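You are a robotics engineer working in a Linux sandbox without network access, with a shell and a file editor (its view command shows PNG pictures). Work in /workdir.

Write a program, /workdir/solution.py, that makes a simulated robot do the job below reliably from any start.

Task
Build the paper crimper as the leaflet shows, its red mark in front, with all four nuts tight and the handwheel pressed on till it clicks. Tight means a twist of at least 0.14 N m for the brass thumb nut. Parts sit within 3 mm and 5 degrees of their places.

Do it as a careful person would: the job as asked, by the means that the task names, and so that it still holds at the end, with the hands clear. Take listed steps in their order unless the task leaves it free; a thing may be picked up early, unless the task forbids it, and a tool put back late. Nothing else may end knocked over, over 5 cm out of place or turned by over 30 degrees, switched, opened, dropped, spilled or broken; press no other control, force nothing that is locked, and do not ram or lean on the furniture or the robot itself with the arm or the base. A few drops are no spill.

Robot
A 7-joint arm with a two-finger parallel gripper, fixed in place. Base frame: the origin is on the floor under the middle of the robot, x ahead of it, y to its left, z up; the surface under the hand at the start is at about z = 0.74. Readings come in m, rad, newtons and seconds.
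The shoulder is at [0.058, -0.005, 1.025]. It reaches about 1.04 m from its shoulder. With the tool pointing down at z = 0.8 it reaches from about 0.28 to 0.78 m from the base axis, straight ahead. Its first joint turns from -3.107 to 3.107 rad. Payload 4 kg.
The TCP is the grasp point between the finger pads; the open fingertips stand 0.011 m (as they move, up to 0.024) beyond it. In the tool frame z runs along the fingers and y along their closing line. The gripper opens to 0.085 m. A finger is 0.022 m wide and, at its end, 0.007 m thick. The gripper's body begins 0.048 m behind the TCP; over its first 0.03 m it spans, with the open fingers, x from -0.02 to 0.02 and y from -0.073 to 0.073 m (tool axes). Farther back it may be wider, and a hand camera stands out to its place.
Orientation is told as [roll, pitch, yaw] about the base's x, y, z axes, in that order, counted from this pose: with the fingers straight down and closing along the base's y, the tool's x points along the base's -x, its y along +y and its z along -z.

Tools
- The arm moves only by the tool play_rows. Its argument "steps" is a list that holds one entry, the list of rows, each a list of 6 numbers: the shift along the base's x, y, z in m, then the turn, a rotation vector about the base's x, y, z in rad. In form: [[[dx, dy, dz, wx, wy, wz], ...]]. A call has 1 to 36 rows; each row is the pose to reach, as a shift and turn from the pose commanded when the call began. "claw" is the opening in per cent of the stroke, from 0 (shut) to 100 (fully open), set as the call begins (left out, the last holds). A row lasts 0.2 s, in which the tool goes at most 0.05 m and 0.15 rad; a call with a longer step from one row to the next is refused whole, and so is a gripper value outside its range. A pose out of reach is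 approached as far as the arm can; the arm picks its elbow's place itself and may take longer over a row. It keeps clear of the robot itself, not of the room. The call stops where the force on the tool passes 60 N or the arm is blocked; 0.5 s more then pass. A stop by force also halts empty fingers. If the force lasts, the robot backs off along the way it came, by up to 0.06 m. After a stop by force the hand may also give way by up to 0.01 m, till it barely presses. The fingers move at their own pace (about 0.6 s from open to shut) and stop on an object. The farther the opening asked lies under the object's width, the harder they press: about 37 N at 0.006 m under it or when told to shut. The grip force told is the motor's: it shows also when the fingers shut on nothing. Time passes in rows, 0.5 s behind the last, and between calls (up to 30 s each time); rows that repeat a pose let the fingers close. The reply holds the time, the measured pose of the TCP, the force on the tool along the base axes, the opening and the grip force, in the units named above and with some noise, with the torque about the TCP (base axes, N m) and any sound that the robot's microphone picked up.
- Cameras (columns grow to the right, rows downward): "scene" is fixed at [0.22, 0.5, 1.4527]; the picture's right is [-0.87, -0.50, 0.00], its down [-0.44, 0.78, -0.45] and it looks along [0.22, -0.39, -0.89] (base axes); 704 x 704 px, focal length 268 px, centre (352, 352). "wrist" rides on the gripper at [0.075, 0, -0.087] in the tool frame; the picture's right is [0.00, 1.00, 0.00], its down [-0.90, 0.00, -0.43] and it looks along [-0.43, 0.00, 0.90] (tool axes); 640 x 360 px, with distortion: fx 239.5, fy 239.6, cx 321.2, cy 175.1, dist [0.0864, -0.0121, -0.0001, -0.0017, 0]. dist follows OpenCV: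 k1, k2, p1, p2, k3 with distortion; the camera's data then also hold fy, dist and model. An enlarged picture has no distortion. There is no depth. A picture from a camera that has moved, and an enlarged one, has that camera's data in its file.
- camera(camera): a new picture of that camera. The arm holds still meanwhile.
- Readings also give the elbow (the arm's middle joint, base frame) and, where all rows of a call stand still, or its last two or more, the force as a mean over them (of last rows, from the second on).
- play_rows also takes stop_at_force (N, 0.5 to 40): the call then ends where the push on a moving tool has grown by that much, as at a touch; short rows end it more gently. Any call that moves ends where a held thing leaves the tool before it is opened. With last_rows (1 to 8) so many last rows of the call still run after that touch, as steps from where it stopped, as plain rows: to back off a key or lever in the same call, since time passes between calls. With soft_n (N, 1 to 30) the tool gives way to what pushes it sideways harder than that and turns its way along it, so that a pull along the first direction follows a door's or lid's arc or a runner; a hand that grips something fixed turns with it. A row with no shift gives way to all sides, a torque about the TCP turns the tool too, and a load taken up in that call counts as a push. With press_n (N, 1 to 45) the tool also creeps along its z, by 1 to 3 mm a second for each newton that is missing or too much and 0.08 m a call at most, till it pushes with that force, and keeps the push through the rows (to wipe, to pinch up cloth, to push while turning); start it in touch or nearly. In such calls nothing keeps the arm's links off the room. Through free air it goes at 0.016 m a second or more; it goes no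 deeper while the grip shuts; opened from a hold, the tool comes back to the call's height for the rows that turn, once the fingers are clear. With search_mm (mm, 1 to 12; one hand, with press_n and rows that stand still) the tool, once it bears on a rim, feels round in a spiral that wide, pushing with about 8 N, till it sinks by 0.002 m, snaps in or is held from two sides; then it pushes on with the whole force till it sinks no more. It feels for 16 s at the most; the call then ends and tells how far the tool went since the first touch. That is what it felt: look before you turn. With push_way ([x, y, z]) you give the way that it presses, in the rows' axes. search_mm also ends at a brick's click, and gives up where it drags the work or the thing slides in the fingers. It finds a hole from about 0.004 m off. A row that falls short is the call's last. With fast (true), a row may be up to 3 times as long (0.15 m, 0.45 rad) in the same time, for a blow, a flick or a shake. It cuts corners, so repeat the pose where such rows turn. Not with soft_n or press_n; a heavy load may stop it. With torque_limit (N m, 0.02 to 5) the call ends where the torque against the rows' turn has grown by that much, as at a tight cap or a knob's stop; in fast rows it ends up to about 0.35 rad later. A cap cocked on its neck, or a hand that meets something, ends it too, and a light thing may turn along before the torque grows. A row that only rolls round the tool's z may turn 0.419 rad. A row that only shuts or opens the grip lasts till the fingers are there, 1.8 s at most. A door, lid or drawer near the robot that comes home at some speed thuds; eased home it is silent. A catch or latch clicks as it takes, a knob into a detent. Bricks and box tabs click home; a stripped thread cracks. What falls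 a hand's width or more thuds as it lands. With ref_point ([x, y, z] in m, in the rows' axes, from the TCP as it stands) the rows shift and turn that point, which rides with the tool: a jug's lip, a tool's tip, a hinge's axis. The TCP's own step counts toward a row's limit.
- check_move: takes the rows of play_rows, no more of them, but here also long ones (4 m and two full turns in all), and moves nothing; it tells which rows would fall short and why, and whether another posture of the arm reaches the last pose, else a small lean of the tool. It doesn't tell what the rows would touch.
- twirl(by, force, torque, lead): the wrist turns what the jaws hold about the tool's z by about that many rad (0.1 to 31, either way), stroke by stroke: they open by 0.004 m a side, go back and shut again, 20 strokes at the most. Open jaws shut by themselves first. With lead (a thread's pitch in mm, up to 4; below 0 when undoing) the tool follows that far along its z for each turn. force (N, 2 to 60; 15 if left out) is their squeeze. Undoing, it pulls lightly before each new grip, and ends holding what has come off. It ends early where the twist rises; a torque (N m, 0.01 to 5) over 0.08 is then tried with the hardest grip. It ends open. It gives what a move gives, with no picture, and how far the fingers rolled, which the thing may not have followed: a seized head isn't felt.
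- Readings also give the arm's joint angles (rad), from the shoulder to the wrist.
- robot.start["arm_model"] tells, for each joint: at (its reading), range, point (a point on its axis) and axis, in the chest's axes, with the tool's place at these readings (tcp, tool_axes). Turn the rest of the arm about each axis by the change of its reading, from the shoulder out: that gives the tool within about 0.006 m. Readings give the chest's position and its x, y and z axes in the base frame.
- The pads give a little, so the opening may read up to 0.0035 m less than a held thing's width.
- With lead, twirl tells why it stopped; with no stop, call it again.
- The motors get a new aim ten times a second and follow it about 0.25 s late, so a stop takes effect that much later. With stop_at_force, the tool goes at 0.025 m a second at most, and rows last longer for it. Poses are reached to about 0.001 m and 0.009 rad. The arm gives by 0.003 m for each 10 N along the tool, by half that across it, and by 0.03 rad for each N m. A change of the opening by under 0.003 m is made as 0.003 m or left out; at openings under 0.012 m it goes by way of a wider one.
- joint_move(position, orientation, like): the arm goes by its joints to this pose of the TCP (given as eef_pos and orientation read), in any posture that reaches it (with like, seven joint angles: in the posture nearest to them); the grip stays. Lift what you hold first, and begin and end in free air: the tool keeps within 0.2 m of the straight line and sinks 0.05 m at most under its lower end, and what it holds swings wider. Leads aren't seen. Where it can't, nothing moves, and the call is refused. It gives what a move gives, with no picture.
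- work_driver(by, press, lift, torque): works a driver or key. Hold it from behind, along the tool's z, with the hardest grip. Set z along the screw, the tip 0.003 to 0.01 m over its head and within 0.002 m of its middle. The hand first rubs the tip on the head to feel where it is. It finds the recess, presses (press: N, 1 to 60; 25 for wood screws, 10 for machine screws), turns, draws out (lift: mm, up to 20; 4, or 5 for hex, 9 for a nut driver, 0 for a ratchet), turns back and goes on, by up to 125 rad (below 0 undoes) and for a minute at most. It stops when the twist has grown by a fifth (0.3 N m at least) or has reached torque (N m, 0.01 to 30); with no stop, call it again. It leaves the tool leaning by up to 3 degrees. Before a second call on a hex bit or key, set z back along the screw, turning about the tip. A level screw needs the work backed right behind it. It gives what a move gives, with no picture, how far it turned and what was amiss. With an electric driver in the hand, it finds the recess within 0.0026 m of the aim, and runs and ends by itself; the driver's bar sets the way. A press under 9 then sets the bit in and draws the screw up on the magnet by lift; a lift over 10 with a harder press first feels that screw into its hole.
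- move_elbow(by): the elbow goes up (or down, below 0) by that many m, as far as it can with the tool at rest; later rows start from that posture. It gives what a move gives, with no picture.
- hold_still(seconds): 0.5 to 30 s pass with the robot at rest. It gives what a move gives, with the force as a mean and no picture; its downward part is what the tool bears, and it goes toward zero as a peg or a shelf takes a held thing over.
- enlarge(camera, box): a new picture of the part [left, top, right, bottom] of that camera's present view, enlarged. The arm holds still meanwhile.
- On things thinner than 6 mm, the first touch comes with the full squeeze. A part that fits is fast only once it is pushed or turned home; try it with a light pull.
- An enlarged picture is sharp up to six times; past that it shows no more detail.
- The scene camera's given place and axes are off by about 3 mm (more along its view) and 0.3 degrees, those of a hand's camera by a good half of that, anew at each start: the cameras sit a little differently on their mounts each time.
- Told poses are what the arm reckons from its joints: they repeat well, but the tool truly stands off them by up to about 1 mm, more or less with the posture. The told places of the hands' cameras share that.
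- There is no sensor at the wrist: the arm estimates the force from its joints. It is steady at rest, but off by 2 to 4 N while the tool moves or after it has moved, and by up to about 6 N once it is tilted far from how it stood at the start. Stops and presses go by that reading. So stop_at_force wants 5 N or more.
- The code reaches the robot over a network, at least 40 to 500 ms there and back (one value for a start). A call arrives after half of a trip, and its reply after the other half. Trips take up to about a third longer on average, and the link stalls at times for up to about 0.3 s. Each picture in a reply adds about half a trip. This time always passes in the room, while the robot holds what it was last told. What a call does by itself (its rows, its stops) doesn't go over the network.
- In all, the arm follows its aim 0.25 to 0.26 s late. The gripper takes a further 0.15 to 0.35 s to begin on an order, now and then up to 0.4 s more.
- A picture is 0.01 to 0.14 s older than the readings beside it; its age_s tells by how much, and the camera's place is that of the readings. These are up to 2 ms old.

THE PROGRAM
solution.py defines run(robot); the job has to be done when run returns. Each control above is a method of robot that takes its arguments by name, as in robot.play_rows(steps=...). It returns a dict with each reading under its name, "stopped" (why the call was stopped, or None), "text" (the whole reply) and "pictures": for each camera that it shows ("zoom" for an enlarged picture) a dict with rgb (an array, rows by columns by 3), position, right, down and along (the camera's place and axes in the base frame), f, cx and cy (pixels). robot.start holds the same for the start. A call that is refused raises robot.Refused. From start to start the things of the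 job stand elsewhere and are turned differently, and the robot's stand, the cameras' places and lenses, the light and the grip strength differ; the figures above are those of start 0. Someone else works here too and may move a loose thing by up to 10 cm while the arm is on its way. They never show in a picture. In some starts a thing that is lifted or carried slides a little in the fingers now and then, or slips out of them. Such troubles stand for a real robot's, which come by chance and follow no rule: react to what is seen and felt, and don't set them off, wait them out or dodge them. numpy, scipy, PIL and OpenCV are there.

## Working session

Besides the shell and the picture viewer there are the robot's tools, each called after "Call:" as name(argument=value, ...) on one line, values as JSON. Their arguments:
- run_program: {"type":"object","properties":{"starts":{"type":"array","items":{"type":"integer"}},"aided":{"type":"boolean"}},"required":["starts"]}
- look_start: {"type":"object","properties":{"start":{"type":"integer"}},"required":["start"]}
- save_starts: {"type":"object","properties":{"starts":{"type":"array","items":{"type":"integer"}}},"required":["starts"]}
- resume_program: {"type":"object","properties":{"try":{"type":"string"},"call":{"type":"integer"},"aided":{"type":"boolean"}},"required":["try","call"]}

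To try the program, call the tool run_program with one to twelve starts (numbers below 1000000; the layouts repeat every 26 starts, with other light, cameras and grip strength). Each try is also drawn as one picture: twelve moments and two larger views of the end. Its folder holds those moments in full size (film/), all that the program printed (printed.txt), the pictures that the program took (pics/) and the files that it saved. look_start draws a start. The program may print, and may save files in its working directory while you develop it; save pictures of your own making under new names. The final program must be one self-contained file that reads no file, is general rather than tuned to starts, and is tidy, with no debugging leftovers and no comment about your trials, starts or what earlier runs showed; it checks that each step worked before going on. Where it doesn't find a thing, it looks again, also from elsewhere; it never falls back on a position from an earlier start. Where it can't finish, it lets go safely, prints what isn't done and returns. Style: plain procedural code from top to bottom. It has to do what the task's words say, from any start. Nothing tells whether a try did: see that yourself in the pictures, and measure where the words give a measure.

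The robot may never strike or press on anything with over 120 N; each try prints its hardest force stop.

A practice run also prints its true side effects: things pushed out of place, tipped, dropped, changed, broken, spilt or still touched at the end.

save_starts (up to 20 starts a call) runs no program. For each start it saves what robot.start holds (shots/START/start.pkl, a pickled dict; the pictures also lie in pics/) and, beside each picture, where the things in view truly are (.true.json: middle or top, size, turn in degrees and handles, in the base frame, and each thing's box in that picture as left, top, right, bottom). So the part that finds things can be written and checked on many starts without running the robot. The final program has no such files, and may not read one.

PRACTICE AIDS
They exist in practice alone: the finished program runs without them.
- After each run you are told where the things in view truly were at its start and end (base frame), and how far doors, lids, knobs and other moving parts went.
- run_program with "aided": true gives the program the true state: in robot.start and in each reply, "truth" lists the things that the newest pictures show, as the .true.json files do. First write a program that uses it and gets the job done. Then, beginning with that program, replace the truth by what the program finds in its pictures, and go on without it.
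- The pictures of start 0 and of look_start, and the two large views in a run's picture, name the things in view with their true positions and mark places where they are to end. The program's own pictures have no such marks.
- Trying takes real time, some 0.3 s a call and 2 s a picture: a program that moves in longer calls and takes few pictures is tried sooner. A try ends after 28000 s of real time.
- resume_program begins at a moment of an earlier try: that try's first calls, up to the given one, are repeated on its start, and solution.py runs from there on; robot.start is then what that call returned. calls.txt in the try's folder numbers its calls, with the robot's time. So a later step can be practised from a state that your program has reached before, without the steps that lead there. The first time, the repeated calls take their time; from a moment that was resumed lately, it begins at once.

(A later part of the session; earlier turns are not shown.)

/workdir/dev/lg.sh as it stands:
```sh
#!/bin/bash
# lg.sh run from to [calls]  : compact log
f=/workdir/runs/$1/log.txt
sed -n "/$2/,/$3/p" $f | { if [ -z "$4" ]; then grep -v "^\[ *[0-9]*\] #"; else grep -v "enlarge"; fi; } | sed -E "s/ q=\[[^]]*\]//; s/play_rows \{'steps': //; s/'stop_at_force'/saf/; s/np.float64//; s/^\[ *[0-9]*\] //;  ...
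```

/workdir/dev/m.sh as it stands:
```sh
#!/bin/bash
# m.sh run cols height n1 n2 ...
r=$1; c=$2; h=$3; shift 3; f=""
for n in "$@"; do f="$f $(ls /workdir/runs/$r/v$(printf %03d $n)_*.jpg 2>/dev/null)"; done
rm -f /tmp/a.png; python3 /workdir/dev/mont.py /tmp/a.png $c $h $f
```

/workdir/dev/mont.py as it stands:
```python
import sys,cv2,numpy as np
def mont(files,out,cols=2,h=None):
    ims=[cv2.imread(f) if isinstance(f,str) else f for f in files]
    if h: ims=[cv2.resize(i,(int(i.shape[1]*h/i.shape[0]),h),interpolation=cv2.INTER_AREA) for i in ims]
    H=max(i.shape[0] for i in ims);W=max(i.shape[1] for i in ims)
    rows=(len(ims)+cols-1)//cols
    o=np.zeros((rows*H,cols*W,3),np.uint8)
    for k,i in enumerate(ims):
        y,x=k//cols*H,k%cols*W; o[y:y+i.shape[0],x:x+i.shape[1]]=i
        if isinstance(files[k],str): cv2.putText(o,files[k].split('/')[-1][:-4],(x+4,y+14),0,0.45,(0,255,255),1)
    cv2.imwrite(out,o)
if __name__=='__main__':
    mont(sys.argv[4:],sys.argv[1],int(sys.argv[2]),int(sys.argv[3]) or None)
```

```bash
cd /workdir; dev/m.sh 018_start15 3 240 35 45 39 40 51 63; cp /tmp/a.png /tmp/b.png;  W=200 dev/lg.sh 018_start13 "CHECKPOINT 6 " "CHECKPOINT 7" | cut -c1-190; W=200 dev/lg.sh 018_start13 "CHECKPOINT 9 " "CHECKPOINT 12" | grep -v "^ " | cut -c1-150
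```

```text
CHECKPOINT 6 call 824
===== upper right block
v126 look [398.35 591.05 758.96] rpy [-0. 0. 15.] 0.89 moved [0.18 0.16 0. ]
plan {'width': 16, 'cost': (3.43), 'gap': 14, 'release': 8, 'direct': True}
v127 look [397.31 590.51 758.97] rpy [0. 0. 15.1] 0.80 moved [-1.04 -0.54 0. ]
PRINT TROUBLE 6 the bearing block slipped out of the fingers
CHECKPOINT 6t835 call 835
v128 refind [482.02 461.89 757.4 ] rpy [-0. 0. -46.7] 0.39 [0.39] change [0.53 0.29 -0.08 0. 0. -0. ]
v129 refind [482.02 461.89 757.4 ] rpy [-0. 0. -46.7] 0.39 [0.39] change [0.53 0.29 -0.08 0. 0. -0. ]
v130 check [533.23 407.36 805.25] rpy [-0. -0.1 43.5] 0.07 left -0.1 off [-0.27 0.01 -0.15 0.05 -0.1 0.21] [0.07 0.04 -0.01 -0.03 -0.02 -0.02 -0.01 -0.04 -0.02 -0.05 -0.05 -0.04 -0.03 -0.05 
v131 check [533.86 407.19 805.4 ] rpy [0.2 0.1 43.4] 0.27 left -0.0 off [0.36 -0.16 -0. 0.08 0.27 0.03] [0.27 0.17 0.17 0.16 0.13 0.04 0.11 0.04 0.05 0.06 0.02 0.07 0.04 0.02 0. 0.01 -0.01 -
CHECKPOINT 7 call 843
CHECKPOINT 9 call 891
===== right cap
v143 look [604.82 417.37 746.96] rpy [-0. 0. 41.7] 0.93 moved [0.09 0.21 0. ]
plan {'width': 16, 'cost': (9.01), 'gap': 7, 'release': 8, 'direct': True}
v144 look [604.36 416.55 746.96] rpy [-0. 0. 41.6] 0.78 moved [-0.45 -0.82 0. ]
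v145 base [482.09 461.27 757.58] rpy [-0. 0. -46.6] 0.61 change [-0.46 -0.16 0.04 0. 0. 0. ]
v146 grip [533.85 406.42 860.54] rpy [0. 0.7 43.6] 0.63 #1 change [0.58 0.12 1.14 0.03 -0.65 -0.25]
lined up [-0.1 0.09 24.18]
left 5.06 [-0.01 -0.09 5.07] [-0.3 -4.2 -0.5]
left -4.17 [-0.23 -0.35 -4.18] [1.8 -2.3 2.1]
v147 check [533.41 407.02 830.81] rpy [-0.1 -0. 43.3] 0.22 left 5.2 off [-0.17 0.27 5.24 -0.08 -0.11 -0.04] [0.17 -0.05 0.22 0.03 0.03 0.05 0.06 0.07]
PRINT TROUBLE 9 the right cap is not in its place
CHECKPOINT 9t917 call 917
v148 refind [481.83 462.13 757.5 ] rpy [-0. 0. -46.6] 0.43 [0.43] change [-0.26 0.86 -0.08 0. 0. 0. ]
v149 refind [481.83 462.13 757.5 ] rpy [-0. 0. -46.6] 0.43 [0.43] change [-0.26 0.86 -0.08 0. 0. 0. ]
v150 check [533.6 407.9 824.53] rpy [0.8 0.1 43.5] 0.43 left -1.0 off [0.24 0.26 -0.97 0.52 0.62 0.07] [0.43 0.29 0.04 0.04 0.04 -0.04 -0.06 -0.06]
CHECKPOINT 10 call 923
===== front left nut
v151 look [750.16 281.33 750.45] rpy [-0.5 -0.2 -44.9] 0.88 moved [0.16 0.71 1.06]
plan {'width': 22, 'cost': (5.24), 'gap': 14, 'release': 8, 'direct': True}
v152 look [750.48 281.18 750.77] rpy [-0.2 0. -45.1] 0.87 moved [0.32 -0.15 0.32]
PRINT TROUBLE 10 the thumb nut slipped out of the fingers
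CHECKPOINT 10t934 call 934
v153 refind [481.99 462.18 757.42] rpy [-0. 0. -46.6] 0.37 [0.37] change [0.16 0.05 -0.08 0. 0. -0. ]
v154 refind [481.99 462.18 757.42] rpy [-0. 0. -46.6] 0.37 [0.37] change [0.16 0.05 -0.08 0. 0. -0. ]
v155 check [413.22 500.69 834.99] rpy [-0.1 -0.1 -46.7] 0.00 left 0.1 off [0.18 0.47 0.06 -0.12 0.04 -0.03] [0. 0. 0. -0.1 -0.1]
v156 check [413.09 500.28 834.83] rpy [-0. 0. -46.6] 0.00 left -0.1 off [0.05 0.07 -0.09 -0.01 0.01 0. ] [0. 0. 0. -0.1 -0.1]
v157 check [413.26 500.18 834.84] rpy [-0. 0. -46.6] 0.00 left -0.1 off [0.22 -0.03 -0.09 0. 0.05 0. ] [0. 0. 0. -0.1 -0.1]
v158 look [693.5 320.68 748.26] rpy [0. -0. -53.7] 0.75 moved [-0.16 -0.51 0. ]
plan {'width': 22, 'cost': (4.25), 'gap': 14, 'release': 8, 'direct': True}
v159 look [692.75 320.73 748.26] rpy [0. -0. -54.6] 0.70 moved [-0.75 0.05 -0. ]
v160 base [481.45 461.83 757.6 ] rpy [-0. 0. -46.7] 0.73 change [-0.55 -0.35 0.17 0. 0. -0.08]
v161 grip [413.35 499.88 862.51] rpy [0.1 -0.2 -46.7] 0.77 #0 change [0.32 -0.02 0.13 -0.01 0.21 0. ]
lined up [0.83 -0.69 15.83]
left 6.42 [0.14 0.52 6.43] [3. -4.6 4.9]
v162 check [412.95 499.97 841.12] rpy [0.1 -0.2 -46.7] 0.79 left 6.0 off [0.4 0.01 6.02 -0.09 -0.17 0.01] [0.19 0.69 0.79 0.33 0.1 ]
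twirl None ['fingers rolled: 7.80', 'strokes: 4'] off [0.95 0.14 -0.74]
twirl None ['fingers rolled: 7.80', 'strokes: 4'] off [0.15 0.44 -0.84]
twirl None ['fingers rolled: 7.80', 'strokes: 4'] off [0.55 0.44 -0.54]
twirl None ['fingers rolled: 7.80', 'strokes: 4'] off [0.95 -0.06 -0.54]
twirl the twist at the wrist rose to the torque asked for ['fingers rolled: 6.38', 'strokes: 5', 'stopped: the twist at the wrist rose to the torque a
v163 check [412.99 499.85 835.05] rpy [0. 0.1 -46.7] 0.73 left -0.0 off [0.44 -0.1 -0.05 0.13 0.07 -0.03] [0.73 0.44 0.18 0.19 0.14]
CHECKPOINT 11 call 992
===== rear left nut
v164 look [621.01 334.78 750.38] rpy [-0. 0.2 -44.1] 0.89 moved [0.06 -0.08 2.12]
plan {'width': 22, 'cost': (3.98), 'gap': 14, 'release': 8, 'direct': True}
v165 look [620.03 333.83 748.26] rpy [0. -0. -34.] 0.70 moved [-0.98 -0.95 -2.12]
v166 base [481.49 461.71 757.65] rpy [-0. 0. -46.6] 0.78 change [0.04 -0.13 0.06 0. 0. 0.07]
v167 grip [448.23 533.1 862.61] rpy [0. -0. -46.5] 0.63 #2 change [0.9 -0.02 0.28 0.02 -0.04 0. ]
lined up [-0.41 -0.64 15.53]
left 6.12 [0.12 0.39 6.13] [1.6 -3.5 1.8]
v168 check [448.04 532.47 842.05] rpy [0.1 0.1 -46.7] 0.84 left 6.9 off [0.59 -0.24 6.9 0.16 -0.03 -0.06] [0.15 0.61 0.84 0.76 0.04]
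twirl None ['fingers rolled: 7.80', 'strokes: 4'] off [1.15 -0.51 -0.89]
twirl None ['fingers rolled: 7.80', 'strokes: 4'] off [0.65 -0.01 -0.69]
twirl the twist at the wrist rose to the torque asked for ['fingers rolled: 5.21', 'strokes: 4', 'stopped: the twist at the wrist rose to the torque a
v169 check [447.65 533.06 838.81] rpy [0.1 0.1 -46.6] 0.90 left 3.7 off [0.2 0.35 3.65 0.11 -0.01 0.02] [0.25 0.9 0.87 0.11 0.14]
PRINT TROUBLE 11 the rear left nut is not tight
CHECKPOINT 11t1024 call 1024
v170 refind [481.83 462.07 757.57] rpy [-0. 0. -46.6] 0.36 [0.36] change [0.34 0.37 -0.08 0. 0. 0. ]
v171 refind [481.83 462.07 757.57] rpy [-0. 0. -46.6] 0.36 [0.36] change [0.34 0.37 -0.08 0. 0. 0. ]
v172 check [447.91 532.44 840.2 ] rpy [0.1 0.2 -46.6] 0.91 left 5.1 off [0.17 -0.61 5.13 0.22 -0. -0.03] [0.64 0.89 0.91 0.05 0.21]
twirl None ['fingers rolled: 7.80', 'strokes: 4'] off [-0.34 -0.25 -0.71]
twirl None ['fingers rolled: 7.80', 'strokes: 4'] off [0.36 -0.05 -1.01]
twirl the twist at the wrist rose to the torque asked for ['fingers rolled: 0.38', 'strokes: 2', 'stopped: the twist at the wrist rose to the torque a
v173 check [448.23 532.84 836.7 ] rpy [-0.3 0.1 -46.6] 0.83 left 1.6 off [0.49 -0.21 1.62 -0.16 0.25 -0.05] [0.75 0.83 0.19 0.07 0.14]
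CHECKPOINT 12 call 1040
```

View /tmp/b.png

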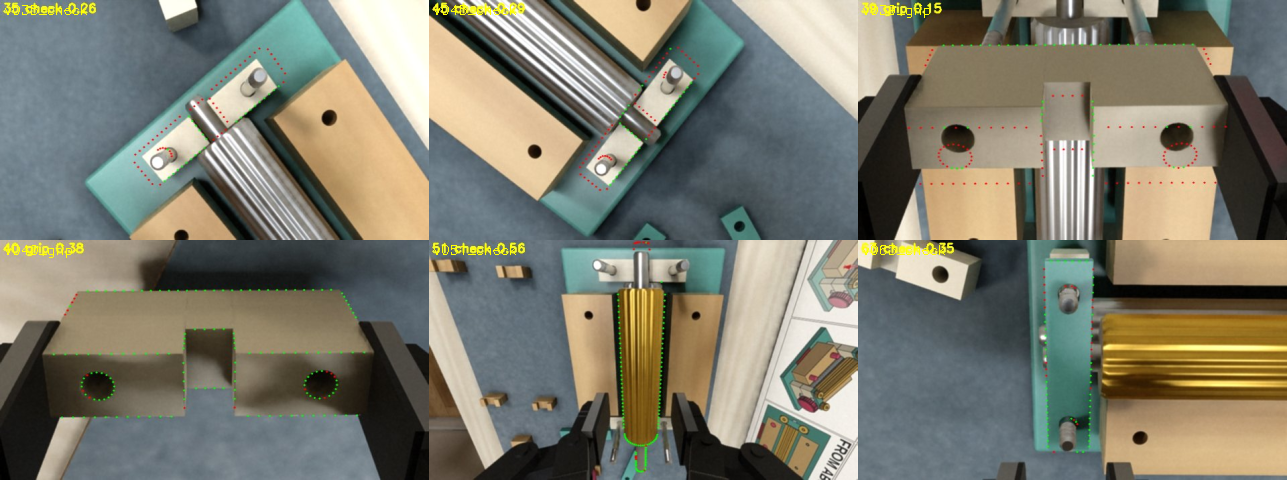

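```bash
cd /workdir; ls; ls dev src; wc -l src/*; cat src/a_geo.py src/b_kit.py
```

```text
dev
pics
runs
shots
solution.py
src
start0
dev:
blob.py
build.py
dv.py
e1.py
e10.py
e11.py
e12.py
e2.py
e3.py
e4.py
e5.py
e6.py
e7.py
e8.py
e9.py
ed.py
geo.py
lg.sh
lib0.py
m.sh
measure.py
measure2.py
measure3.py
mont.py
show.py
spy.py
stat.py
t_cal.py
t_plan.py
vis0.py

src:
a_geo.py
b_kit.py
c_vision.py
d_arm.py
e_look.py
f_plan.py
g_pick.py
h_put.py
i_run.py
  197 src/a_geo.py
  121 src/b_kit.py
  225 src/c_vision.py
  200 src/d_arm.py
  312 src/e_look.py
  192 src/f_plan.py
  119 src/g_pick.py
  170 src/h_put.py
   80 src/i_run.py
 1616 total
"""Builds the paper crimper in the order of its leaflet.

Things are found by fitting their edges to pictures. Each part is looked at from close by, picked
up, measured in the hand together with the base, put on, and checked in a further picture.
Lengths are in mm and angles in degrees unless said otherwise; poses are 4 x 4 matrices.
"""
import contextlib
import functools
import itertools

import cv2
import numpy as np
from scipy.ndimage import maximum_filter
from scipy.spatial import ConvexHull
from scipy.spatial.transform import Rotation

X, Y, Z = np.eye(3)
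SAME = np.eye(4)


# ---------------------------------------------------------------- poses

def unit(v):
    return v / np.maximum(np.linalg.norm(v, axis=-1, keepdims=True), 1e-12)


def shift(*p):
    pose = np.eye(4)
    pose[:3, 3] = np.ravel(p)
    return pose


def turn(axis, angle):
    pose = np.eye(4)
    pose[:3, :3] = Rotation.from_rotvec(np.asarray(axis, float) * angle, degrees=True).as_matrix()
    return pose


def apply(pose, points):
    return np.asarray(points, float) @ pose[:3, :3].T + pose[:3, 3]


def inverse(pose):
    back = np.eye(4)
    back[:3, :3] = pose[:3, :3].T
    back[:3, 3] = -pose[:3, 3] @ pose[:3, :3]
    return back


def nudged(pose, step):
    """The pose shifted by step[:3] and turned about its own origin by step[3:] (rad)."""
    new = pose.copy()
    new[:3, :3] = Rotation.from_rotvec(step[3:]).as_matrix() @ pose[:3, :3]
    new[:3, 3] += step[:3]
    return new


def step_between(start, end):
    spin = Rotation.from_matrix(end[:3, :3] @ start[:3, :3].T).as_rotvec()
    return np.r_[end[:3, 3] - start[:3, 3], spin]


def angle_between(a, b):
    return np.degrees(np.arccos(np.clip(unit(a) @ unit(b), -1, 1)))


def heading(v):
    return np.degrees(np.arctan2(v[1], v[0]))


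def wrap(angle, period=360):
    return (angle + period / 2) % period - period / 2


# ---------------------------------------------------------------- shapes
# An edge is a table of samples: point, tangent, the normals of the two faces, rounding radius.
# A solid is a convex body, given by its corners and by its planes (normal, offset).

def edge_rows(points, tangents, first, second, radius):
    columns = [np.broadcast_to(np.asarray(c, float), points.shape) for c in (points, tangents, first, second)]
    return np.c_[np.hstack(columns), np.full(len(points), radius)]


def line(a, b, first=(0, 0, 0), second=(0, 0, 0), radius=0.0, spacing=2.5):
    a, b = np.asarray(a, float), np.asarray(b, float)
    count = max(2, int(round(np.linalg.norm(b - a) / spacing)))
    along = (np.arange(count)[:, None] + 1) / (count + 1)
    return edge_rows(a + along * (b - a), unit(b - a), first, second, radius)


def spokes(axis, count):
    u = unit(np.cross(axis, X if abs(axis[0]) < 0.9 else Y))
    angles = np.arange(count)[:, None] * 2 * np.pi / count
    return np.cos(angles) * u + np.sin(angles) * np.cross(axis, u)


def ring(centre, normal, size, count=20, rim=False, radius=0.0):
    """A circle on a face: the mouth of a hole or, as a rim, the end of a cylinder."""
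    out = spokes(normal, count)
    return edge_rows(np.asarray(centre) + (size - radius) * out - radius * normal, np.cross(normal, out),
                     normal, out if rim else normal, radius)


def box_edges(low, high, radius=0.0, spacing=2.5):
    ends = {-1: np.asarray(low, float) + radius, 1: np.asarray(high, float) - radius}
    edges = []
    for i in range(3):
        j, k = (i + 1) % 3, (i + 2) % 3
        for s in (-1, 1):
            for t in (-1, 1):
                a, b = ends[-1].copy(), ends[1].copy()
                a[j] = b[j] = ends[s][j]
                a[k] = b[k] = ends[t][k]
                edges.append(line(a, b, s * np.eye(3)[j], t * np.eye(3)[k], radius, spacing))
    return np.vstack(edges)


def hull(corners):
    corners = np.asarray(corners, float)
    return corners, np.unique(ConvexHull(corners).equations.round(6), axis=0)


def box(low, high):
    return hull(list(itertools.product(*zip(low, high))))


def prism(half, profile):
    return hull([(x, y, z) for x in (-half, half) for y, z in profile])


def rod(radius, bottom, top, foot=(0, 0, 0)):
    return hull(np.vstack([foot + radius * spokes(Z, 16) + height * Z for height in (bottom, top)]))


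def placed(solids, pose):
    moved = []
    for corners, planes in solids:
        normals = planes[:, :3] @ pose[:3, :3].T
        moved.append((apply(pose, corners), np.c_[normals, planes[:, 3] - normals @ pose[:3, 3]]))
    return moved


def corners_of(solids):
    return np.vstack([corners for corners, _ in solids])


def skin(solid, spacing):
    """Points all over a solid's surface."""
    corners, points = solid[0], []
    for triangle in corners[ConvexHull(corners).simplices]:
        count = int(2 * np.ptp(triangle, axis=0).max() / spacing) + 1
        i, j = np.tril_indices(count + 1)
        points.append(np.c_[count - i, i - j, j] @ triangle / count)
    points = np.vstack(points)
    return np.vstack([corners, points[np.unique(np.round(points / spacing), axis=0, return_index=True)[1]]])


def distances(points, solids, limit=30.0):
    """How far each point is from the nearest solid, up to the limit; below 0 inside one."""
    nearest = np.full(len(points), limit)
    for corners, planes in solids:
        near = ((points > corners.min(axis=0) - limit) & (points < corners.max(axis=0) + limit)).all(axis=1)
        if near.any():
            nearest[near] = np.minimum(nearest[near], (points[near] @ planes[:, :3].T + planes[:, 3]).max(axis=1))
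    return nearest


def hidden(points, eye, solids, grow):
    """Which points the solids, grown by that much, hide from the eye."""
    blocked = np.zeros(len(points), bool)
    for _, planes in solids:
        outside = points @ planes[:, :3].T + planes[:, 3] - grow
        rate = (eye - points) @ planes[:, :3].T
        rate = np.where(np.abs(rate) < 1e-9, 1e-9, rate)
        cut = -outside / rate
        enter = np.where(rate < 0, cut, 0).max(axis=1)
        leave = np.where(rate > 0, cut, 1).min(axis=1)
        blocked |= np.maximum(enter, 0) < np.minimum(leave, 1)
    return blocked


def outline(shape, eye):
    """Points and tangents of the edges that an eye, given in the shape's frame, sees."""
    point, tangent, first, second, radius = np.hsplit(shape["edges"], [3, 6, 9, 12])
    sight = unit(eye - point)
    facing = np.maximum((first * sight).sum(1), (second * sight).sum(1)) > 0.08
    sharp = radius[:, 0] == 0
    points, tangents = [point[sharp & facing]], [tangent[sharp & facing]]
    for sign in (-1, 1):
        side = sign * unit(np.cross(tangent, sight))
        grazed = ~sharp & ((side * first).sum(1) >= 0) & ((side * second).sum(1) >= 0)
        points.append((point + radius * side)[grazed])
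        tangents.append(tangent[grazed])
    points, tangents = np.vstack(points), np.vstack(tangents)
    seen = ~hidden(points, eye, shape["solids"], -0.7)
    seen &= np.abs((unit(eye - points) * tangents).sum(1)) < 0.97
    return points[seen], tangents[seen]


# ---------------------------------------------------------------- the kit
# A part's frame lies in its middle, with z along its holes or its axis. The base's frame lies in
# the middle of the plate's top, with x to the right when the red mark is in front.

TABLE_HEIGHT = 740
MAT = np.array([700, 300, 8])
PLATE = np.array([190, 150, 14])
STUDS = [np.array([x, y, 0]) for x in (-75, 75) for y in (-24, 24)]
PINS = [np.array([x, y, 0]) for x in (-42, 42) for y in (-44, 44)]
STUD_TOP, PIN_TOP, SHAFT_END = 86, 11.5, 112

# Colours as log(red / green) and log(blue / green), each from its palest to its deepest.
TINTS = {"mat": ((-0.06, 0.01), (-0.16, 0.05)), "teal": ((-0.26, -0.04), (-0.65, -0.12)),
         "cream": ((0.03, -0.08), (0.09, -0.18)), "wood": ((0.14, -0.27), (0.27, -0.5)),
         "brass": ((0.05, -0.45), (0.35, -1.4)), "red": ((0.45, 0.12), (1.3, 0.33)),
         "steel": ((-0.02, 0.01), (0.03, -0.05))}


def bar_shape(half, holes=(), hole_size=0.0, spacing=2.5):
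    half = np.array(half, float)
    mouths = [ring((x, 0, side * half[2]), side * Z, hole_size) for x in holes for side in (-1, 1)]
    return dict(edges=np.vstack([box_edges(-half, half, spacing=spacing)] + mouths), solids=[box(-half, half)])


def block_shape():
    edges = bar_shape((35, 8, 16), (-24, 24), 3.5)["edges"]
    edges = [edges[(np.abs(edges[:, 0]) > 6.5) | (edges[:, 2] < 15)]]
    for s in (-1, 1):
        edges.append(line((5.5 * s, -8, 16), (5.5 * s, 8, 16), Z, -s * X))
        edges.append(line((-5.5, 8 * s, 5.5), (5.5, 8 * s, 5.5), Z, s * Y))
        edges += [line((5.5 * s, 8 * t, 16), (5.5 * s, 8 * t, 5.5), t * Y, -s * X) for t in (-1, 1)]
    solids = [box((-35, -8, -16), (35, 8, 5.5)), box((-35, -8, -16), (-5.5, 8, 16)), box((5.5, -8, -16), (35, 8, 16))]
    return dict(edges=np.vstack(edges), solids=solids)


def roller_shape(shaft_end):
    edges = [line(-62 * Z, 62 * Z, radius=16.2, spacing=4)]
    for s, end in ((-1, 88), (1, shaft_end)):
        edges += [ring(66 * s * Z, s * Z, 15.5, 48, rim=True, radius=1.5), ring(end * s * Z, s * Z, 5, 24, rim=True, radius=1),
                  line(67 * s * Z, (end - 1) * s * Z, radius=5)]
    return dict(edges=np.vstack(edges), solids=[rod(15.5, -66, 66), rod(5, -88, shaft_end)], core=15.5)


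def nut_shape():
    edges = [line(-4.5 * Z, 4.5 * Z, radius=11, spacing=1.5)]
    for s in (-1, 1):
        edges += [ring(5.5 * s * Z, s * Z, 11, 48, rim=True, radius=1), ring(5.5 * s * Z, s * Z, 3.2, 24)]
    return dict(edges=np.vstack(edges), solids=[rod(10.8, -5.3, 5.3)])


def wheel_shape():
    edges = [ring(-7 * Z, -Z, 24.3, 60, rim=True), ring(-7 * Z, -Z, 5.25, 30), ring(7 * Z, Z, 24.9, 60, rim=True),
             line(-7 * Z, 7 * Z, radius=24.9, spacing=1.5), ring(10 * Z, Z, 22, 40, rim=True)]
    return dict(edges=np.vstack(edges), solids=[rod(25, -7, 7), rod(22, 7, 10)])


def peg_shape():
    edges = [ring(7 * s * Z, s * Z, 7, 40, rim=True, radius=1.2) for s in (-1, 1)]
    edges += [line(-6 * Z, 6 * Z, radius=7, spacing=1.5), line(-18 * Z, -8 * Z, radius=3)]
    return dict(edges=np.vstack(edges), solids=[rod(6.9, -6.8, 6.8), rod(3, -19, -6.8)])


def base_shape():
    low, high = -PLATE * (0.5, 0.5, 1), PLATE * (0.5, 0.5, 0)
    mark = box_edges((-30, -73.5, -1), (30, -66.5, 0), spacing=3)
    edges = [box_edges(low, high, 3.3, 5), mark[mark[:, 2] == 0]]
    solids = [box(low + (1, 1, 0), high - (1, 1, 0.6))]
    for feet, top in ((STUDS, STUD_TOP - 0.3), (PINS, PIN_TOP)):
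        for foot in feet:
            edges += [line(foot + 2 * Z, foot + (top - 2) * Z, radius=3, spacing=3), ring(foot + top * Z, Z, 1.85, 10)]
            solids.append(rod(3, 0, top - 0.5, foot))
    return dict(edges=np.vstack(edges), solids=solids)


def leaflet_shape():
    """The board that leans back behind the mat; its frame lies in the middle of its foot."""
    foot, top = np.array([0, 0, 3.0]), np.array([0, 150, 263.0])
    face = unit(np.cross(X, top - foot))
    edges = [line(end - 210 * X, end + 210 * X, face, face, spacing=8) for end in (foot, top)]
    edges += [line(foot + x * X, top + x * X, face, face, spacing=8) for x in (-210, 210)]
    corners = [end + x * X for end in (foot, top, 150 * Y) for x in (-210, 210)]
    return dict(edges=np.vstack(edges), solids=[hull(corners)])


ON_SIDE, ON_END, OVERTURNED = turn(X, 90), turn(Y, 90), turn(X, 180)

# rests: the ways in which a thing can lie, each with the turn after which it then looks the same.
# pitch: the step in which pictures are searched for it. perch: how high a holder may keep it.
SHAPES = {
    "mat": dict(bar_shape(MAT / 2, spacing=12), tint="mat"),
    "base": dict(base_shape(), tint="teal"),
    "leaflet": leaflet_shape(),
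    "gold roller": dict(roller_shape(SHAFT_END), tint="brass", round=True, pitch=3, perch=1.2, rests=[(ON_END, 360)]),
    "silver roller": dict(roller_shape(88), tint="steel", round=True, pitch=3, perch=1.2, rests=[(ON_END, 180)]),
    "feed table": dict(bar_shape((58, 20, 20.5), (-42, 42), 3.35), tint="wood", pitch=2.5,
                       rests=[(SAME, 180), (ON_SIDE, 180)]),
    "handwheel": dict(wheel_shape(), tint="red", round=True, pitch=2,
                      rests=[(ON_END, 360), (SAME, 1), (OVERTURNED, 1)]),
    "bearing block": dict(block_shape(), tint="cream", pitch=1.6,
                          rests=[(SAME, 180), (ON_SIDE, 360), (OVERTURNED, 180)]),
    "bearing cap": dict(bar_shape((35, 8, 4), (-24, 24), 3.5), tint="teal", pitch=1.6,
                        rests=[(SAME, 180), (ON_SIDE, 180)]),
    "thumb nut": dict(nut_shape(), tint="brass", round=True, pitch=1, rests=[(SAME, 1), (ON_END, 180)]),
    "guide peg": dict(peg_shape(), tint="red", round=True, pitch=1.2, rests=[(SAME, 1), (ON_END, 360)]),
    "peg stand": dict(bar_shape((10, 10, 8), (0,), 3.4), tint="wood", pitch=1.2, rests=[(SAME, 90)]),
}
for lopsided in ("gold roller", "handwheel", "guide peg"):
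    SHAPES[lopsided]["ends differ"] = True
KIT = {"gold roller": 1, "silver roller": 1, "feed table": 2, "handwheel": 1, "bearing block": 4, "bearing cap": 2,
       "thumb nut": 4, "guide peg": 2, "peg stand": 2}


def solids_of(kind, pose):
    return placed(SHAPES[kind]["solids"], pose)


def resting(kind, pose, height):
    """The pose raised or lowered till the thing's lowest point is at that height."""
    return shift((height - corners_of(solids_of(kind, pose))[:, 2].min()) * Z) @ pose
```

```bash
cd /workdir; cat src/c_vision.py
```

```text
# ---------------------------------------------------------------- pictures

def camera_pose(picture):
    pose = shift(1000 * np.asarray(picture["position"]))
    axes = np.transpose([picture["right"], picture["down"], picture["along"]])
    pose[:3, :3] = Rotation.from_matrix(axes).as_matrix()
    return pose


def make_view(picture, correction=SAME, screens=()):
    """A picture without distortion; screens are solids that may hide things in it."""
    image = cv2.GaussianBlur(np.asarray(picture["rgb"], np.float32), (0, 0), 0.8)
    return dict(image=image, told=camera_pose(picture), camera=camera_pose(picture) @ correction, f=picture["f"],
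                centre=np.array([picture["cx"], picture["cy"]]) - 0.5, screens=list(screens), cast=np.zeros(2))


def project(view, points):
    local = apply(inverse(view["camera"]), points)
    depth = np.maximum(local[..., 2:], 1.0)
    return view["f"] * local[..., :2] / depth + view["centre"], depth[..., 0]


def inside(view, pixels, margin=3):
    height, width = view["image"].shape[:2]
    return ((pixels >= margin) & (pixels < (width - margin, height - margin))).all(axis=-1)


def sample(image, pixels):
    return cv2.remap(image, pixels.astype(np.float32), None, cv2.INTER_LINEAR, borderMode=cv2.BORDER_REPLICATE)


def tint_of(colours):
    return np.log((colours[..., ::2] + 6) / (colours[..., 1:2] + 6))


def likeness(colours, cast, name):
    """From 0 to 1: how near the colours are to the named tint."""
    tint, (pale, deep) = tint_of(colours) - cast, np.array(TINTS[name])
    nearest = pale + np.clip((tint - pale) @ (deep - pale) / np.sum((deep - pale) ** 2), 0, 1)[..., None] * (deep - pale)
    leeway = 0.035 + 0.14 * np.linalg.norm(nearest, axis=-1)
    return np.clip(2 - np.linalg.norm(tint - nearest, axis=-1) / leeway, 0, 1)


def colour_cast(colours, name):
    """The camera's colour cast, from colours that mostly have the named tint."""
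    return np.median(tint_of(colours).reshape(-1, 2), axis=0) - np.mean(TINTS[name], axis=0)


def colour_match(view, kind, pose, screens=()):
    """The share of the thing's body that has its colour, less where its surroundings have it too."""
    body = SHAPES[kind]["solids"][0][0]
    rim = cv2.convexHull(project(view, apply(pose, body))[0].astype(np.float32))[:, 0]
    rim = np.vstack([np.linspace(a, b, 5)[1:] for a, b in zip(rim, np.roll(rim, 1, axis=0))])
    middle, depth = project(view, pose[:3, 3])
    shares = []
    for pixels in (np.vstack([middle + part * (rim - middle) for part in (0.45, 0.65, 0.85)]),
                   rim + unit(rim - middle) * 5 * view["f"] / depth):
        points = apply(view["camera"], depth * np.c_[(pixels - view["centre"]) / view["f"], np.ones(len(pixels))])
        pixels = pixels[inside(view, pixels) & ~hidden(points, view["camera"][:3, 3], view["screens"] + list(screens), 0)]
        if len(pixels) == 0:
            return shares[0] if shares else 0.0
        shares.append(likeness(sample(view["image"], pixels[None]), view["cast"], SHAPES[kind]["tint"]).mean())
    return shares[0] * (1 if SHAPES[kind]["tint"] == "cream" else min(1, 1.3 - 1.2 * shares[1]))


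def edges_in_sight(view, shape, pose, screens):
    """The edge samples that the view shows: points, pixels, directions there, and pixels per mm."""
    eye = view["camera"][:3, 3]
    points, tangents = outline(shape, apply(inverse(pose), eye))
    points, tangents = apply(pose, points), tangents @ pose[:3, :3].T
    pixels, depth = project(view, points)
    keep = inside(view, pixels) & ~hidden(points, eye, view["screens"] + list(screens), 0.7)
    along = unit(project(view, points + 0.1 * tangents)[0] - pixels)
    return points[keep], pixels[keep], along[keep], view["f"] / depth[keep]


def match_edges(view, shape, pose, reach, screens=()):
    """Pairs the edge samples in sight with the picture's edges within about `reach`.

    Gives the samples, the directions in which they are off, by how much, and their weights.
    """
    points, pixels, along, scale = edges_in_sight(view, shape, pose, screens)
    if len(points) < 4:
        return np.zeros((0, 3)), np.zeros((0, 3)), np.zeros(0), np.zeros(0)
    across = along[:, ::-1] * (-1, 1)
    spread = max(1.5, reach * np.median(scale))
    flutes = np.linalg.norm(apply(inverse(pose), points)[:, :2], axis=1) - shape.get("core", np.inf)
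    leeway = (scale * np.maximum(flutes, 0))[:, None]
    offsets = np.arange(-np.ceil(2 * spread + leeway.max()) - 2, np.ceil(2 * spread + leeway.max()) + 3)
    profile = np.mean([sample(view["image"], (pixels + slide * along)[:, None] + offsets[:, None] * across[:, None])
                       for slide in (-2, 0, 2)], axis=0)
    slope = np.linalg.norm(profile[:, 2:] - profile[:, :-2], axis=2)
    left, middle, right = slope[:, :-2], slope[:, 1:-1], slope[:, 2:]
    contrast = (middle / (np.linalg.norm(profile[:, 2:-2], axis=2) + 40)) ** 2
    strength = np.where((middle > left) & (middle >= right), contrast / (contrast + 0.05 ** 2), 0)
    where = offsets[2:-2] + np.clip(0.5 * (left - right) / np.minimum(left - 2 * middle + right, -1e-6), -1, 1)
    where -= np.clip(where, -leeway, leeway)
    best = np.arange(len(points)), np.argmax(strength * np.exp(-0.5 * (where / spread) ** 2), axis=1)
    gap, strength = where[best], strength[best]
    ways = np.c_[across, -(across * (pixels - view["centre"])).sum(1) / view["f"]] @ view["camera"][:3, :3].T
    return points, ways, gap / scale, strength / (1 + (gap / (0.6 * spread)) ** 2) ** 2


def edge_noise(view, pose, reach):
    return 0.8 * max(reach, 1.5 * project(view, pose[:3, 3])[1] / view["f"])


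REACHES = (4, 3, 2, 1.5, 1, 0.7, 0.5, 0.35, 0.35)


def fit(views, shape, guess, slack, axes=SAME, screens=(), start=None, reaches=REACHES):
    """The pose near the guess at which the shape's edges match best, and how well (0 to 1).

    slack tells how far off the guess may be, along and about the three axes.
    """
    basis = np.kron(np.eye(2), axes[:3, :3])
    prior = basis @ np.diag(np.r_[slack[:3], np.radians(slack[3:])] ** -2.0) @ basis.T
    pose = guess if start is None else start
    for reach in reaches:
        matrix, pull, weights = prior.copy(), prior @ step_between(pose, guess), []
        for view in views:
            points, ways, gaps, weight = match_edges(view, shape, pose, reach, screens)
            rows = np.c_[ways, np.cross(points - pose[:3, 3], ways)]
            trust = weight / edge_noise(view, pose, reach) ** 2
            matrix += rows.T @ (rows * trust[:, None])
            pull += rows.T @ (trust * gaps)
            weights.append(weight)
        pose = nudged(pose, np.linalg.solve(matrix, pull))
    weights = np.concatenate(weights)
    return pose, float(weights.sum() / max(len(weights), 30))


def evidence(view, kind, pose, screens=()):
    """From 0 to 1: how surely the view shows the thing there, by its colour and its edges every way."""
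    _, ways, _, weight = match_edges(view, SHAPES[kind], pose, 0.5, screens)
    ways = unit(ways @ view["camera"][:3, :2])
    shares = (ways @ spokes(Z, 16)[:8, :2].T) ** 4
    weakest = (weight @ shares / (shares.sum(axis=0) + 1)).min()
    return np.sqrt(weakest * weight.sum() / max(len(weight), 30) * min(1, colour_match(view, kind, pose, screens) / 0.7) ** 2)


def doubled(directions):
    """Directions as doubled-angle vectors, weighted so that rare ones count as much as common ones."""
    angle = 2 * np.arctan2(directions[:, 1], directions[:, 0])
    vectors = np.c_[np.cos(angle), np.sin(angle)]
    weights = 1 / (np.exp(3 * (vectors @ vectors.T - 1)).mean(axis=1) + 0.1)
    return vectors * weights[:, None] / weights.sum()


def likely_poses(view, shape, guess, slack, span, axes=SAME, screens=(), turns=40, most=4):
    """The guess turned within the slack and shifted across the view, in the ways that match best."""
    depth = project(view, guess[:3, 3])[1]
    scale = min(1, 1.4 * depth / view["f"])
    field = np.dstack(edge_field(cv2.resize(view["image"], None, fx=scale, fy=scale, interpolation=cv2.INTER_AREA)))
    steps = np.arange(-span, span + 0.1, max(1, span / 20))
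    offsets = np.array(list(itertools.product(steps, steps)))
    spins = np.random.default_rng(0).uniform(-2, 2, (turns, 3)) * np.radians(slack[3:]) @ axes[:3, :3].T
    found = []
    for spin in np.vstack([np.zeros(3), spins]):
        pose = nudged(guess, np.r_[0, 0, 0, spin])
        _, pixels, along, _ = edges_in_sight(view, shape, pose, screens)
        if len(pixels) > 10:
            shifted = scale * (pixels[:, None] + 0.5 + offsets * view["f"] / depth) - 0.5
            score = np.einsum("ijk,ik->j", sample(field, shifted), doubled(along))
            found.append((score.max(), shift(view["camera"][:3, :2] @ offsets[score.argmax()]) @ pose))
    return [pose for _, pose in sorted(found, key=lambda pair: -pair[0])[:most]]


def top_view(view, plane, extent, pitch):
    """The picture laid on a level plane, within the extent: the image, and its first pixel's pose."""
    height, width = view["image"].shape[:2]
    camera = inverse(plane) @ view["camera"]
    rays = np.c_[([(0, 0), (width, 0), (0, height), (width, height)] - view["centre"]) / view["f"], np.ones(4)]
    rays = rays @ camera[:3, :3].T
    reached = camera[:2, 3] + rays[:, :2] * camera[2, 3] / np.maximum(-rays[:, 2:], 0.01)
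    low, high = np.clip([reached.min(axis=0), reached.max(axis=0)], -np.asarray(extent), extent)
    x, y = np.meshgrid(np.arange(low[0], high[0] + pitch, pitch), np.arange(low[1], high[1] + pitch, pitch))
    pixels = project(view, apply(plane, np.dstack([x, y, 0 * x])))[0]
    return sample(view["image"], pixels), inside(view, pixels), plane @ shift(*low, 0)


def edge_field(image, blur=1.0, faint=0.035):
    """Edge directions as doubled-angle vectors, of length near 1 on any clear edge."""
    smooth = cv2.GaussianBlur(image, (0, 0), blur)
    dx, dy = (cv2.Sobel(smooth, -1, *order) / 4 for order in ((1, 0), (0, 1)))
    xx, xy, yy = (dx * dx).sum(2), (dx * dy).sum(2), (dy * dy).sum(2)
    floor = (faint * (np.linalg.norm(smooth, axis=2) + 40)) ** 2
    return (yy - xx) / (xx + yy + floor), -2 * xy / (xx + yy + floor)


def sightings(view, kind, rest, period, ground, extent, pitch=1.0, most=6):
    """Scores and poses at which the top outline and the colour of a thing on the ground show best."""
    shape, lying = SHAPES[kind], resting(kind, rest, 0)
    points, tangents = outline(shape, apply(inverse(lying), 1e5 * Z))
    points, tangents = apply(lying, points), tangents @ lying[:3, :3].T
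    level = np.percentile(points[:, 2], 60 if kind != "base" else 10)
    points, tangents = (values[np.abs(points[:, 2] - level) < (16 if "round" in shape else 4)] for values in (points, tangents))
    image, valid, origin = top_view(view, ground @ shift(level * Z), extent, pitch)
    colour = likeness(image, view["cast"], shape["tint"]) * valid
    if colour.sum() * pitch ** 2 < 60:
        return []
    layers = [(layer * valid).astype(np.float32) for layer in (*edge_field(image), colour)]
    size = int(np.linalg.norm(points[:, :2], axis=1).max() / pitch) + 2
    angles = np.linspace(0, period, int(np.ceil(period / min(15, 140 / size))), endpoint=False)
    best, best_angle = np.zeros(valid.shape, np.float32), np.zeros(valid.shape)
    for angle in angles:
        x, y = np.round(apply(turn(Z, angle), points)[:, :2] / pitch + size).astype(int).T
        double = doubled(apply(turn(Z, angle), tangents))
        kernels = np.zeros((3, 2 * size + 1, 2 * size + 1), np.float32)
        np.add.at(kernels[0], (y, x), double[:, 0])
        np.add.at(kernels[1], (y, x), double[:, 1])
        body = apply(turn(Z, angle) @ lying, shape["solids"][0][0])[:, :2] / pitch + size
        cv2.fillConvexPoly(kernels[2], cv2.convexHull(np.round(body).astype(np.int32)), 1)
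        kernels[2] /= kernels[2].sum()
        cosine, sine, coloured = (cv2.filter2D(layer, -1, kernel, borderType=cv2.BORDER_CONSTANT)
                                  for layer, kernel in zip(layers, kernels))
        score = (cosine + sine + 0.1) * coloured
        best_angle[score > best] = angle
        best = np.maximum(best, score)
    peaks = np.argwhere((best == maximum_filter(best, max(9, size // 2))) & (best > 0.2))
    found = [(best[row, column], origin @ shift(pitch * column, pitch * row, -level) @ turn(Z, best_angle[row, column]) @ lying)
             for row, column in peaks]
    return sorted(found, key=lambda pair: -pair[0])[:most]
```

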